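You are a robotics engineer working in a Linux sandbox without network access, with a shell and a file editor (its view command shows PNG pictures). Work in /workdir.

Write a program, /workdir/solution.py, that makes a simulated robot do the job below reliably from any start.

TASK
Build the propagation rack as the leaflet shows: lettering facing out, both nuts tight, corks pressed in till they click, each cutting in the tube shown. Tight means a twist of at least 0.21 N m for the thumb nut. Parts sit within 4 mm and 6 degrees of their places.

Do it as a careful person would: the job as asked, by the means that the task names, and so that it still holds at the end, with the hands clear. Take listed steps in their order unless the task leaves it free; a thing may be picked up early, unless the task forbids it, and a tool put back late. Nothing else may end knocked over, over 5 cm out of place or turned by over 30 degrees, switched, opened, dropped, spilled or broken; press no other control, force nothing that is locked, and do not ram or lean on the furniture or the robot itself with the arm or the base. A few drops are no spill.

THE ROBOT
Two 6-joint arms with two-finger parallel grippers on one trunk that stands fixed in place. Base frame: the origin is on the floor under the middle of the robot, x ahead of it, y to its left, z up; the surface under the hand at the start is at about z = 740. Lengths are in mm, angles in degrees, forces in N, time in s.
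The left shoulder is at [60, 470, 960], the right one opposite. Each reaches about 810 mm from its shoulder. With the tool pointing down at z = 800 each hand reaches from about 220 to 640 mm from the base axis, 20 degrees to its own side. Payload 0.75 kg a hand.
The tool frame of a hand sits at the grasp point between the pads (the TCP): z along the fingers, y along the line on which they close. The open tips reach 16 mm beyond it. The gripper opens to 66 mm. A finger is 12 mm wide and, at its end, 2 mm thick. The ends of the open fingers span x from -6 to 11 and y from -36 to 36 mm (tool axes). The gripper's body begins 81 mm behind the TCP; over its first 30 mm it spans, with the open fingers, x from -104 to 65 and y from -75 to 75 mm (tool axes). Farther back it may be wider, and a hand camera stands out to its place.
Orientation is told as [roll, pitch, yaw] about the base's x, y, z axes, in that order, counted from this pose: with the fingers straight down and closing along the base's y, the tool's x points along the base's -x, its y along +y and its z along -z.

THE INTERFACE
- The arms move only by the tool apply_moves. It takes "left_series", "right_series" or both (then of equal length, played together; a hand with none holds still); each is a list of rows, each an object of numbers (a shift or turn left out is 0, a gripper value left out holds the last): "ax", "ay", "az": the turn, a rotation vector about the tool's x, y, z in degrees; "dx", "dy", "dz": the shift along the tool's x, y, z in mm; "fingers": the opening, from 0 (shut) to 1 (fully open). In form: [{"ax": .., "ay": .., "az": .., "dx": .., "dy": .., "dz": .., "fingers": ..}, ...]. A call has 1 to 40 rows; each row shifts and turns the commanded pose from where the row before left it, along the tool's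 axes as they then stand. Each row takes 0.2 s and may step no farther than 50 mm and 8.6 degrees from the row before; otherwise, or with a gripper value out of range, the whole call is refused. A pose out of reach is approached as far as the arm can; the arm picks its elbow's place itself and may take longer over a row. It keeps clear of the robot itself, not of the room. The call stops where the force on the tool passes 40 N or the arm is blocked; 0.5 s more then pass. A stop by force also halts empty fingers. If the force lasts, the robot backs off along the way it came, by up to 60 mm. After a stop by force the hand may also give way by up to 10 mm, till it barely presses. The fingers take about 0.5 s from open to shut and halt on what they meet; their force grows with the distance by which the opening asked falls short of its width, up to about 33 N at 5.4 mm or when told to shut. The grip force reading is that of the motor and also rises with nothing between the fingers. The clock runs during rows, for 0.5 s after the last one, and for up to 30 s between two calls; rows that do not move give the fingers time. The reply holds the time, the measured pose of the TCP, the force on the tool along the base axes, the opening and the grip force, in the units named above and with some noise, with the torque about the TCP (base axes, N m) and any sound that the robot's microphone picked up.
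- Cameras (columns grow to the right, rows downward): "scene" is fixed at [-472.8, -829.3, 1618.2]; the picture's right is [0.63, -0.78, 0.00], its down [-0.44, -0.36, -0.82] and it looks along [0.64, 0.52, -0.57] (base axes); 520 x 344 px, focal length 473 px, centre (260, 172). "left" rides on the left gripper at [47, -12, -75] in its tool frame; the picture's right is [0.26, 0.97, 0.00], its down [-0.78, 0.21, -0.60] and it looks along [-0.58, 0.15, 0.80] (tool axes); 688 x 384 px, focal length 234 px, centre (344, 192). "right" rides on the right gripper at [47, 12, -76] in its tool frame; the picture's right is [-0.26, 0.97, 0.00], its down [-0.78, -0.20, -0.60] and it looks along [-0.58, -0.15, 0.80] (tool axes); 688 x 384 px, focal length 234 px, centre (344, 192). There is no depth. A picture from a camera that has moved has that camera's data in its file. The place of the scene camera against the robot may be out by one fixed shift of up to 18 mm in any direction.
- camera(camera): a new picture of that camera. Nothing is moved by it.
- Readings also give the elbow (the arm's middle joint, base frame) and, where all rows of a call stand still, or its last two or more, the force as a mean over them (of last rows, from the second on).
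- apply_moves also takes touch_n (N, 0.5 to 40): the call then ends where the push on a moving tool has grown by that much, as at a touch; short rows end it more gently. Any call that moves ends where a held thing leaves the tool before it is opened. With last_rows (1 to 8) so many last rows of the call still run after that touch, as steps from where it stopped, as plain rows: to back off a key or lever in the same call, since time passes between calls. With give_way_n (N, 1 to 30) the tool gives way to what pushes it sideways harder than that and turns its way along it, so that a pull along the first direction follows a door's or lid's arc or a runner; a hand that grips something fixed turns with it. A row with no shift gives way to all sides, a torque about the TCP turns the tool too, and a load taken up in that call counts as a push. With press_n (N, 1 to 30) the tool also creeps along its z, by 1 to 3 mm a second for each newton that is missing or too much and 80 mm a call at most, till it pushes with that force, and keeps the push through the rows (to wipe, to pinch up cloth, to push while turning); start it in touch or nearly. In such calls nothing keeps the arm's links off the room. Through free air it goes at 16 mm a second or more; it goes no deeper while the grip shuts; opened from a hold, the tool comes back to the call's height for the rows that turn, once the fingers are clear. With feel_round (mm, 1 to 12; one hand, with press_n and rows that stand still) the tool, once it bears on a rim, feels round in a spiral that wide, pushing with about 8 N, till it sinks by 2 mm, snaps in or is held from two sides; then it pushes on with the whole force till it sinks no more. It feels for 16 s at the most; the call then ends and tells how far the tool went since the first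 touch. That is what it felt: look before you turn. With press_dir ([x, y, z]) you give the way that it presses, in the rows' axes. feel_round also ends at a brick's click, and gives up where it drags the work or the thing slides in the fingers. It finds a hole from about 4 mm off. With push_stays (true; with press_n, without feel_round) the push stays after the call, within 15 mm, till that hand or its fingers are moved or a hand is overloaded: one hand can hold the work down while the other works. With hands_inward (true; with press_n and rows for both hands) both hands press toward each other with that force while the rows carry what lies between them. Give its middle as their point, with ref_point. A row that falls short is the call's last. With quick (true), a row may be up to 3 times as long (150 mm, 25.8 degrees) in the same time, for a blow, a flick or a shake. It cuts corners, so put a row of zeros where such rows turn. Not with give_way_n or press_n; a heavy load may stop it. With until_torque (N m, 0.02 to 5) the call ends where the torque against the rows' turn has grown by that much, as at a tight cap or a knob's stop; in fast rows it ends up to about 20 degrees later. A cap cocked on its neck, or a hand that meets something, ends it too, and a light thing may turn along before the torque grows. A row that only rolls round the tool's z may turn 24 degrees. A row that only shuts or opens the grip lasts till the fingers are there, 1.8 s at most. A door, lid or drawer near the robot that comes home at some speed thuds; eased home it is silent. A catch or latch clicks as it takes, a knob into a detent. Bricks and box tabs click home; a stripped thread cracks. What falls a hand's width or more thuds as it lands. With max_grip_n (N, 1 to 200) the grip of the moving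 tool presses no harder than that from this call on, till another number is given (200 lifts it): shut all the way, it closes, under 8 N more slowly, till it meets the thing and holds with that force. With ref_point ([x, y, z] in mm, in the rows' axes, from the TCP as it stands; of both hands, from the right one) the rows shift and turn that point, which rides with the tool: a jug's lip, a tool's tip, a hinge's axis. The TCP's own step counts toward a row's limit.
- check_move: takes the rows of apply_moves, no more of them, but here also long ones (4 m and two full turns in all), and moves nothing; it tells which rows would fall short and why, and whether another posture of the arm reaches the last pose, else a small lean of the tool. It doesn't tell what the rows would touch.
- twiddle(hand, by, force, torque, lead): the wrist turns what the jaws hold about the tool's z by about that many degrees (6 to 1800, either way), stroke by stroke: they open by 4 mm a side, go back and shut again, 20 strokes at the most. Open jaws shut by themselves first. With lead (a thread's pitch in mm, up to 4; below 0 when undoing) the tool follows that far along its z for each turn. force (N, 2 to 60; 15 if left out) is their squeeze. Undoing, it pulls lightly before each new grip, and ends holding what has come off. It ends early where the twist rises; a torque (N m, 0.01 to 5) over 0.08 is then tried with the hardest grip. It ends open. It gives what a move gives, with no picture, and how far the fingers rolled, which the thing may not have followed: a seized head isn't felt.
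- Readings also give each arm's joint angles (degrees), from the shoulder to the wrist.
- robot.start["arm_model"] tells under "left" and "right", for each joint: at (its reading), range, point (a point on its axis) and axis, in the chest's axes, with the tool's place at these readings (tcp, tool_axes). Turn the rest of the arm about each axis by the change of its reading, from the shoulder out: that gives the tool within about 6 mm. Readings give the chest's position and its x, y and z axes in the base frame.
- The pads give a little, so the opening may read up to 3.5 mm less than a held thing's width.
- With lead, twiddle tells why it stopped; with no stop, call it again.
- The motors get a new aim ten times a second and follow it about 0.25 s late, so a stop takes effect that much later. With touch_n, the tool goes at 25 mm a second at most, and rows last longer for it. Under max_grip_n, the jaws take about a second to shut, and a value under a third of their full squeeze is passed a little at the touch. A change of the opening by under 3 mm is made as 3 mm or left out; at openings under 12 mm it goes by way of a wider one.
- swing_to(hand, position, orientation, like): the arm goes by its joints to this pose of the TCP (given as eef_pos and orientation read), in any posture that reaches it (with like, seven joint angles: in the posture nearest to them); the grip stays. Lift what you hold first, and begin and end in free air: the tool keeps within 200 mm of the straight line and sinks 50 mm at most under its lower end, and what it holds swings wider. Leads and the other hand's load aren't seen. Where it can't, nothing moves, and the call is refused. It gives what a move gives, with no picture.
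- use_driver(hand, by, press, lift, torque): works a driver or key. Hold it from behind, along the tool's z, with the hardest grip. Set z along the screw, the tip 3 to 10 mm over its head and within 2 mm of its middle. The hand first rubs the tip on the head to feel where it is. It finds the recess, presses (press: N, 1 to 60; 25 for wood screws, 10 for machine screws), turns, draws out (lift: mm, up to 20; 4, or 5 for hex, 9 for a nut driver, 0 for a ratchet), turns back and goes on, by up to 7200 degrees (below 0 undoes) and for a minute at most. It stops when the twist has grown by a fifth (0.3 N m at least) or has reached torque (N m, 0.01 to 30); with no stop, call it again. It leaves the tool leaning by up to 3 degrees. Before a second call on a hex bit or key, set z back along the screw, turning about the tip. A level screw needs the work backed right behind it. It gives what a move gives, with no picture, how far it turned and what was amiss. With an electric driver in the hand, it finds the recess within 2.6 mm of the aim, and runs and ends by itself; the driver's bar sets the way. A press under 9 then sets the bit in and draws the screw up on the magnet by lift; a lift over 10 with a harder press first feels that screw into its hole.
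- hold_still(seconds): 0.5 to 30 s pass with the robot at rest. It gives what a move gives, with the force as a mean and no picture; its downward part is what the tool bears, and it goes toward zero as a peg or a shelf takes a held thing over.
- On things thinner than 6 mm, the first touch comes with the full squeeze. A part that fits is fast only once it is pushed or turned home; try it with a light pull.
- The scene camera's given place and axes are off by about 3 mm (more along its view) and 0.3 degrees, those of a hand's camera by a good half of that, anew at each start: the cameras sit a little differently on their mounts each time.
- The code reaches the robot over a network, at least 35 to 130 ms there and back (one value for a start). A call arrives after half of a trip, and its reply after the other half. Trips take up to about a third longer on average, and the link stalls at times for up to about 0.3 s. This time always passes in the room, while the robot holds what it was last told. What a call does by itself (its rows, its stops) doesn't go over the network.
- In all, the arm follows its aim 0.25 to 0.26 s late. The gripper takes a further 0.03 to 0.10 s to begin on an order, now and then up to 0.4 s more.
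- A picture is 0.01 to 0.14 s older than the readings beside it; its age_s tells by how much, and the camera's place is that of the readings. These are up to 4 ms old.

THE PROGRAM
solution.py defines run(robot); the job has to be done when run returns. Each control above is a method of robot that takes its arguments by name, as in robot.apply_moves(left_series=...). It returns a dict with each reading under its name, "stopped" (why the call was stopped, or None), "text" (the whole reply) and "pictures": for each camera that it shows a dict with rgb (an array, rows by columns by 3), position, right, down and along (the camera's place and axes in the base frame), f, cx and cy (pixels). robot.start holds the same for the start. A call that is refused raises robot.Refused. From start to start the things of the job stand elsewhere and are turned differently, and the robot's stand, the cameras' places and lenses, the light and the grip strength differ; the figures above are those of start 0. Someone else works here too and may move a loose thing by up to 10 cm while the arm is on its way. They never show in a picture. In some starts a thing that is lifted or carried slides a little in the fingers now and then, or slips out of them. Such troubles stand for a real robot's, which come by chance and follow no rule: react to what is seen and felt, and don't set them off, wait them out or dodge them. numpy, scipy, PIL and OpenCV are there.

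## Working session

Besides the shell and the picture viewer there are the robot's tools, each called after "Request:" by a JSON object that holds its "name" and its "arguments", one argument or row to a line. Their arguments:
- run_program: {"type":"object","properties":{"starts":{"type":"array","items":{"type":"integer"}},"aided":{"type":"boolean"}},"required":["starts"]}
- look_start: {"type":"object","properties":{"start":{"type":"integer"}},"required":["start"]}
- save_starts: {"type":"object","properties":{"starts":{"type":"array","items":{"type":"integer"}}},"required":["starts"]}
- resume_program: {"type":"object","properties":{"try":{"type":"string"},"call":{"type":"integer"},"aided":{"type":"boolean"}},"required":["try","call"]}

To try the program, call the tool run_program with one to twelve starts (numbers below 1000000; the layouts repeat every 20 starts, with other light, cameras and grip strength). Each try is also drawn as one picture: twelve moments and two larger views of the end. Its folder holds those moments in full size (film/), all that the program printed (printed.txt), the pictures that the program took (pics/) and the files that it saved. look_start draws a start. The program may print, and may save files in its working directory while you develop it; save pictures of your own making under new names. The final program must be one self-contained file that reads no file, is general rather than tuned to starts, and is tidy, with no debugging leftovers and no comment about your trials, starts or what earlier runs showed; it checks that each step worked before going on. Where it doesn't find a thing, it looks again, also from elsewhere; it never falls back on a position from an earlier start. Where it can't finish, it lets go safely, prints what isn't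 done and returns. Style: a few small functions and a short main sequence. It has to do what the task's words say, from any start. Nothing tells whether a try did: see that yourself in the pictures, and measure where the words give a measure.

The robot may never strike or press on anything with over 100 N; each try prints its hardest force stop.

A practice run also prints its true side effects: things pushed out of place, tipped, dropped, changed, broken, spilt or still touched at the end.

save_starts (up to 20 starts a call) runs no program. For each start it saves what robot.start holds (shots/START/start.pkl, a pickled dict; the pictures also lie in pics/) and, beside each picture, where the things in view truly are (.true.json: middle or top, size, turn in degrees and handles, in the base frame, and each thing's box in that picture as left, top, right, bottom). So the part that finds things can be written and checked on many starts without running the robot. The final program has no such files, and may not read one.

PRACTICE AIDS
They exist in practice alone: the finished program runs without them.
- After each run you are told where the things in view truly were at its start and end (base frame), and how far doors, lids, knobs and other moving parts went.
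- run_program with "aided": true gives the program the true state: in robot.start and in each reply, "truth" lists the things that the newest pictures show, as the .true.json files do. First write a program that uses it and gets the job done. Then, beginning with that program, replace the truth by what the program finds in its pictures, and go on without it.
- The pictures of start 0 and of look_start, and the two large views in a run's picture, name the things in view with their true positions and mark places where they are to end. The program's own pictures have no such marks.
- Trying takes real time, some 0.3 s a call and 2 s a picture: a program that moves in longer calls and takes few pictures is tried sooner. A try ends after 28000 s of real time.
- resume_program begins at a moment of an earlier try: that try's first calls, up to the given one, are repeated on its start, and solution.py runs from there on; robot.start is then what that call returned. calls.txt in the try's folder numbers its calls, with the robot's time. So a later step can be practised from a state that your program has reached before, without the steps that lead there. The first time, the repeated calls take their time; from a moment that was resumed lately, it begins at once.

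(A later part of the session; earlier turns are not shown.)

View /workdir/v/a.png

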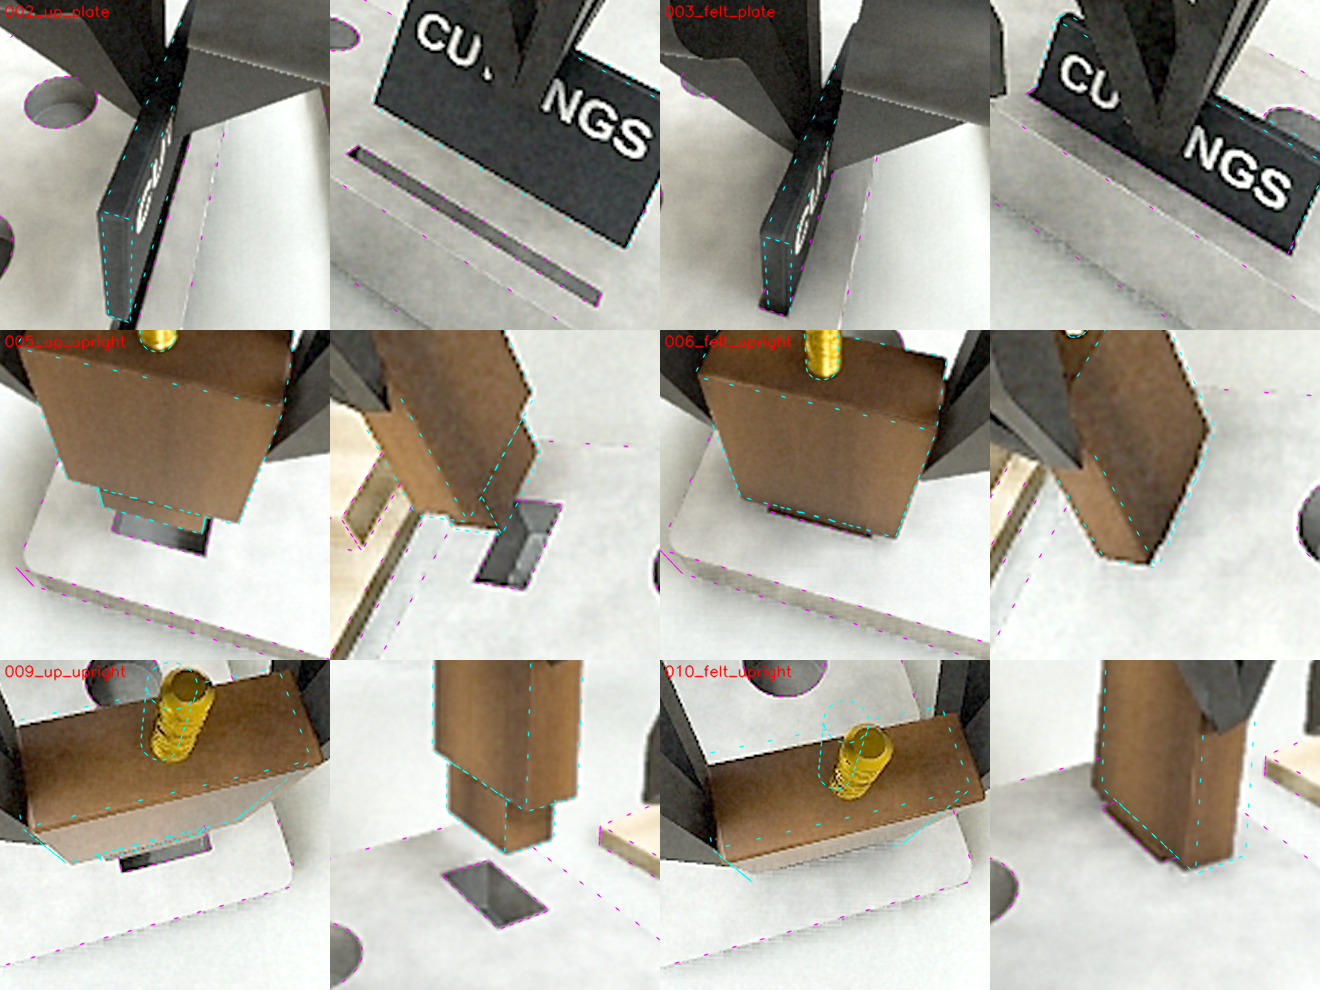

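```bash
cd /workdir && wc -l src/*.py dev/*.py && cat src/00_head.py src/10_solids.py
```

```text
    88 src/00_head.py
    91 src/10_solids.py
   111 src/15_shapes.py
   162 src/20_arm.py
   135 src/30_calib.py
   113 src/40_fit.py
   112 src/45_world.py
   152 src/50_find.py
    50 src/55_survey.py
   151 src/60_plan.py
    82 dev/ba.py
    32 dev/boxfit.py
    12 dev/build.py
    43 dev/errfit.py
    27 dev/errfit2.py
    34 dev/fing.py
    32 dev/fing2.py
    38 dev/geo0.py
    50 dev/kin0.py
    40 dev/lib0.py
    82 dev/off.py
    44 dev/rec.py
    15 dev/sheet.py
  1163 dev/sol.py
    11 dev/t_cal.py
    28 dev/t_col.py
    11 dev/t_col2.py
    44 dev/t_dims.py
    19 dev/t_find.py
    22 dev/t_lag.py
    17 dev/t_lag2.py
    15 dev/t_lag3.py
    22 dev/t_lag4.py
    28 dev/t_lag5.py
    22 dev/t_leaf.py
    24 dev/t_plan.py
    11 dev/t_plat.py
     9 dev/t_reach.py
     8 dev/t_side.py
    10 dev/t_tone.py
    15 dev/x_1.py
    81 dev/x_exp.py
    13 dev/x_fine.py
    28 dev/x_survey.py
  3297 total
"""Builds the propagation rack with two arms and their hand cameras.

The arms are first calibrated from a round of pictures.  Every part has a small 3D model that is
fitted to the edges in the pictures: before it is picked, in the hand, and again where it ends.
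Lengths are in mm, angles in degrees, and a pose is a 4x4 matrix in the robot's base frame.
"""
import itertools

import cv2
import numpy as np
from numpy.linalg import inv, norm
from scipy import ndimage
from scipy.spatial import ConvexHull
from scipy.spatial.distance import cdist
from scipy.spatial.transform import Rotation

TABLE = 740.0
X, Y, Z = np.eye(3)


class Trouble(Exception):
    """A step did not work."""


# ---------------------------------------------------------------- poses

def shift(x=0.0, y=0.0, z=0.0):
    pose = np.eye(4)
    pose[:3, 3] = x, y, z
    return pose


def spin(axis, angle):
    """Turns about axis 0, 1 or 2, one for each angle given."""
    angle = np.radians(angle)
    pose = np.tile(np.eye(4), np.shape(angle) + (1, 1))
    i, j = (axis + 1) % 3, (axis + 2) % 3
    pose[..., i, i] = pose[..., j, j] = np.cos(angle)
    pose[..., j, i], pose[..., i, j] = np.sin(angle), -np.sin(angle)
    return pose


def nudge(step):
    """The pose made of a shift (step[:3]) and a rotation vector (step[3:])."""
    pose = shift(*step[:3])
    pose[:3, :3] = cv2.Rodrigues(np.radians(np.asarray(step[3:], float)))[0]
    return pose


def step_between(a, b):
    """The shift and rotation vector, in the axes of a, that lead from a to b."""
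    change = inv(a) @ b
    return np.r_[change[:3, 3], Rotation.from_matrix(change[:3, :3]).as_rotvec(degrees=True)]


def put(pose, points):
    """Points given in a frame, as seen from outside it."""
    return np.asarray(points, float) @ np.swapaxes(pose[..., :3, :3], -1, -2) + (
        pose[:3, 3] if pose.ndim == 2 else pose[..., None, :3, 3])


def unit(vectors):
    return vectors / np.maximum(norm(vectors, axis=-1, keepdims=True), 1e-9)


def frame(origin, z_axis, x_hint=X):
    """The pose at origin with this z axis and its x axis as near to x_hint as can be."""
    z = unit(np.asarray(z_axis, float))
    y = unit(np.cross(z, np.asarray(x_hint) + [1e-4, 2e-4, 3e-4]))
    pose = shift(*origin)
    pose[:3, :3] = np.c_[np.cross(y, z), y, z]
    return pose


def tilt(pose):
    """How far the z axis leans from straight up."""
    return np.degrees(np.arccos(np.clip(pose[..., 2, 2], -1, 1)))


def heading(vector):
    return np.degrees(np.arctan2(vector[..., 1], vector[..., 0]))


def pointing(at, yaw=0.0, lean=0.0, roll=0.0):
    """A tool pose: the fingers point down and lean by `lean` toward the heading `yaw`."""
    return shift(*at) @ spin(2, yaw) @ spin(1, 180 - lean) @ spin(0, roll)


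# ---------------------------------------------------------------- solids

def corners(*ranges):
    return np.array(list(itertools.product(*ranges)), float)


def ring(radius, z, count=12, x=0.0, y=0.0):
    angle = np.arange(count) * 2 * np.pi / count
    return np.c_[x + radius * np.cos(angle), y + radius * np.sin(angle), np.full(count, z)]


def hull(points):
    """A convex solid as its face planes (outward normal, offset)."""
    return np.unique(ConvexHull(points).equations.round(4), axis=0)


def plane_heights(solids, points):
    planes = np.vstack(solids)
    return points @ planes[:, :3].T + planes[:, 3], np.cumsum([0] + [len(s) for s in solids[:-1]])


def distances(solids, points):
    """From each point to each solid; too small near corners, negative inside."""
    heights, firsts = plane_heights(solids, points)
    return np.maximum.reduceat(heights, firsts, -1)


def hidden(solids, eye, points, grow=0.0):
    """Which points lie behind or in one of the solids, grown by so much."""
    heights, firsts = plane_heights(solids, np.vstack([eye, points]))
    near, far = heights[0] - grow, heights[1:] - grow
    cut = near / np.where(abs(near - far) < 1e-9, 1e-9, near - far)
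    enter = np.where(near > 0, np.where(far > 0, 2, cut), 0)
    leave = np.where((near <= 0) & (far > 0), cut, 1)
    return (np.maximum.reduceat(enter, firsts, 1) < np.minimum.reduceat(leave, firsts, 1)).any(1)


def placed(solids, pose):
    back = inv(pose)
    return [planes @ back for planes in solids]


def balls(start, end, count):
    """A row of spheres (x, y, z, radius)."""
    return np.linspace(start, end, count)


def carried(poses, spheres):
    centres = put(poses, spheres[:, :3])
    return np.concatenate([centres, np.broadcast_to(spheres[:, 3:], centres.shape[:-1] + (1,))], -1)


def ball_gaps(some, others):
    """The least gap from each set of spheres to the other spheres."""
    apart = cdist(some[..., :3].reshape(-1, 3), others[:, :3]) - others[:, 3]
    return (apart.min(1).reshape(some.shape[:-1]) - some[..., 3]).min(-1)


# One finger, with y counted from its pad; then the rest of the hand; both in tool axes.
FINGER_SOLIDS = [
    hull(np.vstack([corners((-3, 7), (0, 2), (17,)), corners((19,), (6, 21), (-40,)),
                    corners((-31,), (9, 24), (-55,)), corners((20,), (8, 24), (-60,))])),
    hull(np.vstack([ring(9, y, 8, 19.5, -51.5) for y in (7, 25)])[:, [0, 2, 1]]),
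    hull(corners((-24, 21), (9, 24), (-81, -58)))]
HAND_SOLIDS = [hull(corners((-22, 22), (-75, 75), (-106, -83))), hull(corners((-25, 30), (-24, 24), (-200, -106))),
               hull(corners((-112, -62), (-22, 22), (-136, -96)))]
FINGER_BALLS = np.vstack([
    [[-1.5, 1, 15.5, 1.5], [2, 1, 15.5, 1.5], [5.5, 1, 15.5, 1.5]],
    *[np.c_[x, y, z, r] for z, y, r, low, high in [
        ([11.5] * 3, [2.2] * 3, [2.2] * 3, -3, 6), ([6] * 3, [3.2] * 3, [3] * 3, -4.5, 6.5),
        ([-1] * 3, [4.5] * 3, [4] * 3, -6, 7), ([-10] * 3, [6.5] * 3, [5] * 3, -9, 8),
        ([-21] * 3, [9] * 3, [6.5] * 3, -12, 9), ([-35] * 3, [12] * 3, [8] * 3, -16, 11),
        ([-52] * 3, [16] * 3, [11] * 3, -21, 18)] for x in [np.linspace(low, high, 3)]],
    balls((-12, 17, -71, 14), (10, 17, -71, 14), 2)])
HAND_BALLS = np.vstack([
    balls((-10, -62, -95, 16), (-10, 62, -95, 16), 7), balls((10, -62, -95, 16), (10, 62, -95, 16), 7),
    np.c_[corners((-96,), (-11, 11), (-110,)), [15] * 2], np.c_[corners((-76,), (-11, 11), (-122,)), [15] * 2],
    [[-102, 0, -122, 18], [-48, 0, -130, 18], [51, -12, -79, 15], [51, 12, -79, 15]],
    balls((0, 0, -130, 33), (0, 0, -205, 38), 3)])


def hand_solids(width):
    finger = placed(FINGER_SOLIDS, shift(y=width / 2))
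    return finger + [planes * [1, -1, 1, 1] for planes in finger] + HAND_SOLIDS


def hand_balls(width):
    finger = FINGER_BALLS + [0, width / 2, 0, 0]
    return np.vstack([finger, finger * [1, -1, 1, 1], HAND_BALLS])
```

```bash
cd /workdir && cat src/15_shapes.py src/20_arm.py
```

```text
# ---------------------------------------------------------------- models of the things

class Shape:
    """A rigid model: convex solids, and points along its edges to be looked for in pictures."""

    def __init__(self):
        self.solids, self.rods = [], []
        self.edges = np.zeros((0, 4, 3))    # point, step to the next one, normals of its faces (one at a hole)
        self.tones = np.zeros(0, int)
        self.skin = np.zeros((0, 3))

    def edge(self, points, steps, normals, others, tone):
        self.edges = np.vstack([self.edges, np.stack(np.broadcast_arrays(points, steps, normals, others), 1)])
        self.tones = np.r_[self.tones, [tone] * len(points)]

    def line(self, start, end, normal, other, tone):
        count = int(np.sqrt(norm(end - start)) * 1.4 + 0.31)
        step = (end - start) / count
        self.edge(start + np.outer(np.arange(count) + 0.5, step), step, normal, other, tone)

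    def block(self, xs, ys, zs, tone):
        self.solids.append(hull(corners(xs, ys, zs)))
        self.skin = np.vstack([self.skin, corners(*[np.linspace(*r, int((r[1] - r[0]) / 12) + 2) for r in (xs, ys, zs)])])
        limits, axes = np.array([xs, ys, zs], float), np.eye(3)
        for axis, a, b in itertools.product(range(3), (0, 1), (0, 1)):
            i, j = (axis + 1) % 3, (axis + 2) % 3
            ends = limits[i, a] * axes[i] + limits[j, b] * axes[j] + np.outer(limits[axis], axes[axis])
            self.line(*ends, (2 * a - 1) * axes[i], (2 * b - 1) * axes[j], tone)
        return self

    def circle(self, radius, z, x, y, face, side, tone):
        count = int(radius * 0.8 + 10.13)
        out = ring(1, 0, count)
        self.edge(ring(radius, z, count, x, y), np.cross(Z, out) * radius * 2 * np.pi / count,
                  face * Z, out * side, tone)

    def drum(self, radius, zs, tone):
        self.solids.append(hull(np.vstack([ring(radius, z) for z in zs])))
        self.skin = np.vstack([self.skin] + [ring(radius, z, 8) for z in np.linspace(*zs, int((zs[1] - zs[0]) / 8) + 2)])
        self.rods.append((radius, zs, tone))
        for z, face in zip(zs, (-1, 1)):
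            self.circle(radius, z, 0, 0, face, 1, tone)
        return self

    def lump(self, points):
        """A solid without edges to look for."""
        self.solids.append(hull(points))
        self.skin = np.vstack([self.skin, points])
        return self

    def bores(self, radius, z, xs=(0,), y=0, face=1):
        for x in xs:
            self.circle(radius, z, x, y, face, 0, self.tones[0])
        return self

    def recess(self, length, width, z, xs=(0,), y=0):
        for x in xs:
            rim = corners((x - length / 2, x + length / 2), (y - width / 2, y + width / 2), (z,))[[0, 2, 3, 1, 0]]
            for start, end in zip(rim, rim[1:]):
                self.line(start, end, Z, 0 * Z, self.tones[0])
        return self

    def balls(self):
        return np.c_[self.skin, np.zeros(len(self.skin))]

    def outline(self, eye):
        """The edges that face the eye: points, steps, the way out (0 if there is none), tones."""
        points, steps, first, second = np.swapaxes(self.edges, 0, 1)
        sight = unit(eye - points)
        facing = np.stack([(first * sight).sum(1), (second * sight).sum(1)])
        shown = facing.max(0) > 0.08
        out = np.where(second.any(1)[:, None], (first + second) * (facing.min(0) < 0)[:, None], np.cross(Z, steps))
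        parts = [(points[shown], steps[shown], out[shown], self.tones[shown])]
        for radius, (low, high), tone in self.rods:
            count, away = int(np.sqrt(high - low) * 1.4 + 0.31), norm(eye[:2])
            for side in (-1, 1) if away > 1.2 * radius else ():
                out = spin(2, heading(eye) + side * np.degrees(np.arccos(radius / away)))[:3, 0]
                step = np.tile(Z * (high - low) / count, (count, 1))
                parts.append((radius * out + low * Z + step.cumsum(0) - step / 2, step,
                              np.tile(out, (count, 1)), np.full(count, tone)))
        return [np.concatenate(column) for column in zip(*parts)]


GREY, PINE, WALNUT, BRASS, CORK, STEM, BLACK, GLASS, SHADE, GREEN, PINK, WHITE, PURPLE = range(13)
SOCKETS, STUDS = (-90, -30, 30, 90), (-145, 145)

# The base's origin is in its top face, with x along it and y toward its back; the trays stand alike.
BASE = (Shape().block((-170, 170), (-50, 50), (-25.5, 0), GREY).bores(13.2, 0, SOCKETS, 12)
        .recess(16.7, 28.6, 0, STUDS, 12).recess(81.4, 6, 0, y=-36))
RAIL = Shape().block((-164.8, 164.8), (-21.9, 21.9), (0.9, 11.9), WALNUT).bores(13.6, 12, SOCKETS).bores(3.85, 12, STUDS)
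PLATE = Shape().block((-39.7, 39.7), (-2.4, 2.4), (0, 42), BLACK)
UPRIGHT = (Shape().block((-7.9, 7.9), (-21.7, 21.7), (0, 60), WALNUT).block((-7.8, 7.8), (-13.7, 13.7), (-15, 0), WALNUT)
           .drum(2.85, (60, 81.8), BRASS))
NUT = Shape().drum(14.8, (7, 16), BRASS).drum(7.5, (0, 7), BRASS).bores(2.9, 16).bores(2.9, 0, face=-1)
STOPPER = Shape().drum(15, (0, 12), CORK).drum(11, (-7.5, 0), CORK).bores(7.5, 12).bores(4.5, -10, face=-1)
TUBE = Shape().drum(12.4, (0, 110), GLASS)
CUTTING = (Shape().drum(3.2, (0, 170), STEM).drum(3.8, (136, 143), BRASS)
           .lump(np.vstack([corners((-2, 2), (3, 6), (140,)), corners((-2, 2), (28, 32), (160,)), [(0, 16, 152)]]))
           .lump(np.array([(0, 28, 158), (-15, 34, 169), (15, 34, 169), (-22, 45, 179), (22, 45, 179), (0, 48, 186),
                           (-14, 62, 189), (14, 62, 189), (0, 52, 178), (0, 76, 196)])))
STALK = np.linspace((0, 9, 143), (0, 27, 157), 6)     # of the leaf, which stands off toward y
LEAF = np.array([(0, 36, 172), (-9, 42, 180), (9, 42, 180), (0, 48, 184), (-8, 55, 189), (8, 55, 189), (0, 62, 191)])
PARTS_TRAY = (Shape().block((-110, 110), (-110, 110), (0, 8.7), PINE).block((-100, 100), (55, 105), (8.7, 24.7), PINE)
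              .block((-50, 50), (-90, -70), (8.7, 21.7), PINE))
PLANT_TRAY = (Shape().block((-115, 115), (-100, 100), (0, 8.3), PINE).block((-110, 110), (-80, -40), (8.3, 43.3), PINE)
              .block((-110, 110), (8, 36), (8.3, 43.3), PINE).bores(13.5, 43.3, (-84, -28, 28, 84), -60)
              .bores(4.5, 43.3, (-84, -28, 28, 84), 22))
LEAFLET = Shape().lump(corners((-225, 225), (0, 330), (-4, 1)))     # x along its foot, z out of its face
PLATFORM = Shape().lump(corners((-260, 186), (-620, 620), (600, 838)))


# ---------------------------------------------------------------- the arms

UPPER_ARM, FOREARM, HAND_LENGTH = np.array([59.55, 0, 300]), 300.0, 199.7
JOINT_LOW = np.array([-170, -95, 24, -168, 10, -170])     # the elbow and the wrist stay bent
JOINT_HIGH = np.array([170, 66, 165, 168, 122, 170])
UPPER_BALLS = np.vstack([balls((0, 0, 0, 70), (0, 0, 300, 42), 6), [[60, 0, 300, 42]]])
FORE_BALLS = balls((0, 0, 60, 34), (0, 0, 270, 38), 6)
OPENING = 66.0


def link_poses(q):
    """Upper arm, forearm and tool, seen from the shoulder."""
    upper = spin(2, q[..., 0]) @ spin(1, q[..., 1])
    fore = upper @ shift(*UPPER_ARM) @ spin(1, q[..., 2])
    wrist = fore @ shift(z=FOREARM) @ spin(2, q[..., 3]) @ spin(1, q[..., 4])
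    return upper, fore, wrist @ shift(z=HAND_LENGTH) @ spin(2, q[..., 5])


def joint_angles(tool):
    """The joints that give this tool pose, seen from the shoulder; NaN if it is too far."""
    wrist = tool[..., :3, 3] - HAND_LENGTH * tool[..., :3, 2]
    upper, crank = norm(UPPER_ARM), np.arctan2(UPPER_ARM[0], UPPER_ARM[2])
    cos = ((wrist ** 2).sum(-1) - upper ** 2 - FOREARM ** 2) / (2 * upper * FOREARM)
    bend = np.arccos(np.where(abs(cos) <= 1, cos, np.nan))
    shoulder = (np.arctan2(norm(wrist[..., :2], axis=-1), wrist[..., 2]) - crank
                - np.arctan2(FOREARM * np.sin(bend), upper + FOREARM * cos))
    waist, shoulder, elbow = heading(wrist), np.degrees(shoulder), np.degrees(bend + crank)
    rest = spin(1, -shoulder - elbow) @ spin(2, -waist) @ tool
    return np.stack([waist, shoulder, elbow, heading(rest[..., :3, 2]), tilt(rest),
                     heading(rest[..., 2, :2] * [-1, 1])], -1)


def lead(q, way):
    """How far the joints' aims must lead, against gravity and friction, when they turn that way."""
    reach = norm(put(link_poses(q)[1], [0, 0, FOREARM])[:2]) / 600
    fore, roll, bend = np.radians([q[1] + q[2], q[3], q[4]])
    sag = [0, -1.39 * reach, -.71, .6 * np.sin(fore) * np.sin(bend) * np.sin(roll),
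           -.31 * (np.cos(fore) * np.sin(bend) + np.sin(fore) * np.cos(bend) * np.cos(roll)), 0]
    return sag + np.tanh(way / 0.25) * [.31, .92 * reach, .47, .12, .12, .27]


def camera_pose(picture):
    return frame(picture["position"], picture["along"], picture["right"])


class Arm:
    """One arm.  Joint angles are as read; poses are true ones, by the calibration in `errors`."""

    def __init__(self, robot, side):
        self.robot, self.side = robot, side
        self.shoulder = shift(*robot.start["chest position"]) @ shift(*robot.start["arm_model"][side]["point"][1])
        self.errors = np.zeros((3, 6))    # of the shoulder's pose, the joints and the camera's pose
        self.read(robot.start)
        self.aim, self.sure_of_aim = self.read_pose, False
        self.mount = inv(self.read_pose) @ camera_pose(robot.start["pictures"][side])
        self.other = self.held = None

    def read(self, reply):
        turn = Rotation.from_euler("xyz", reply[self.side + "_orientation"], degrees=True).as_rotvec(degrees=True)
        self.read_pose = nudge(np.r_[reply[self.side + "_eef_pos"], turn]) @ spin(1, 180)
        self.q = joint_angles(inv(self.shoulder) @ self.read_pose)
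        self.width = reply[self.side + "_gripper_width"]
        self.reply = reply

    def links(self, q):
        return [self.shoulder @ nudge(self.errors[0]) @ link for link in link_poses(q + self.errors[1])]

    def tool(self, q=None):
        return self.links(self.q if q is None else q)[2]

    def camera(self, q):
        return self.tool(q) @ self.mount @ nudge(self.errors[2])

    def solve(self, tool, slack=0):
        """The joints for these tool poses; NaN where they are out of range."""
        q = joint_angles(inv(self.shoulder @ nudge(self.errors[0])) @ tool) - self.errors[1]
        return np.where(((q > JOINT_LOW - slack) & (q < JOINT_HIGH + slack)).all(-1, keepdims=True), q, np.nan)

    def body(self, q, width=None, load=True):
        """The spheres that stand for the arm and what it holds."""
        upper, fore, tool = self.links(q)
        parts = [(upper, UPPER_BALLS), (fore, FORE_BALLS), (tool, hand_balls(self.width if width is None else width))]
        if self.held and load:
            parts.append((tool @ self.held.grip, self.held.shape.balls()))
        return np.concatenate([carried(pose, spheres) for pose, spheres in parts], -2)

    def aimed(self):
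        return joint_angles(inv(self.shoulder) @ self.aim)

    def rows_along(self, path):
        rows = []
        for goal in self.shoulder @ link_poses(np.array(path))[2]:
            rows.append(dict(zip(("dx", "dy", "dz", "ax", "ay", "az"), step_between(self.aim, goal).tolist())))
            self.aim = goal
        return rows

    def send(self, rows, **options):
        for first in range(0, len(rows), 40):
            self.read(self.robot.apply_moves(**{self.side + "_series": rows[first:first + 40]}, **options))
            if self.reply["stopped"] or "press_n" in options:
                self.aim, self.sure_of_aim = self.read_pose, False
            if self.reply["stopped"]:
                break
        return self.reply["stopped"]

    def take_bearings(self):
        """Some calls move the aim by themselves; this sets it to where the hand is."""
        if not self.sure_of_aim:
            self.aim, self.sure_of_aim = self.read_pose, True
            angles = Rotation.from_matrix((self.aim @ spin(1, 180))[:3, :3]).as_euler("xyz", degrees=True)
            self.read(self.robot.swing_to(hand=self.side, position=self.aim[:3, 3].tolist(), orientation=angles.tolist()))

    def travel(self, *goals, pace=1.0):
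        """Goes straight by the joints from goal to goal, starting and ending gently."""
        self.take_bearings()
        rows = []
        for goal in goals:
            start = self.aimed()
            for count in itertools.count(2):
                share = np.linspace(0, 1, count + 1)
                path = start + np.outer((share + (1 - np.cos(np.pi * share)) / 2) / 2, goal - start)
                poses = link_poses(path)[2]
                steps = inv(poses[:-1]) @ poses[1:]
                turns = Rotation.from_matrix(steps[:, :3, :3]).magnitude()
                if norm(steps[:, :3, 3], axis=1).max() < 48 * pace and np.degrees(turns.max()) < 8.3 * pace:
                    break
            rows += self.rows_along(path[1:] + lead(goal, goal - start)) + [{}]
        return self.send(rows + [{}])

    def glide(self, goal, stride=8.0, start=None, way=None):
        """Moves the tool along a straight line."""
        start = self.tool() if start is None else start
        step = step_between(start, goal)
        count = int(max(norm(step[:3]) / stride, norm(step[3:]) / 4)) + 1
        path = self.solve(np.array([start @ nudge(step * share) for share in np.linspace(0, 1, count + 1)]), 4)
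        if np.isnan(path).any():
            raise Trouble("the %s arm cannot reach there" % self.side)
        turns = np.diff(path, axis=0) * count if way is None else [way] * count
        return self.send(self.rows_along([q + lead(q, turn) for q, turn in zip(path[1:], turns)]) + [{}])

    def approach(self, goal, line, stops, point=(0, 0, 0), breadth=15.0):
        """Comes to the goal along a line, pausing at these distances from it.  The large joints never turn
        back, since their friction would throw the tool aside: the wrist brings the point back to the line."""
        across, wrist = np.eye(3) - np.outer(line, line), put(goal, [0, 0, -HAND_LENGTH])
        effect = np.vstack([across @ np.cross(np.eye(3), put(goal, point) - wrist).T, breadth * line, 30 * across])
        way, fix = np.nan_to_num(self.solve(goal, 4) - self.q), np.zeros(6)
        for left in stops:
            back = shift(*-left * line)
            self.glide(back @ shift(*wrist) @ nudge(fix) @ shift(*-wrist) @ goal, way=way)
            miss = put(self.tool(), point) - put(back @ goal, point)
            twist = np.radians(goal[:3, :3] @ step_between(goal, self.tool())[3:]) @ line
            turn = np.linalg.lstsq(effect, -np.r_[across @ miss, breadth * twist, 0, 0, 0], rcond=None)[0]
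            fix += 0.8 * np.r_[-miss - np.cross(turn, put(goal, point) - wrist), np.degrees(turn)]
            note("    stop", left, miss, np.degrees(twist))

    def open_to(self, width):
        self.send([{"fingers": min(width / OPENING, 1.0)}, {}])

    def shut(self, force):
        self.send([{"fingers": 0.0}, {}, {}], max_grip_n=force)
```

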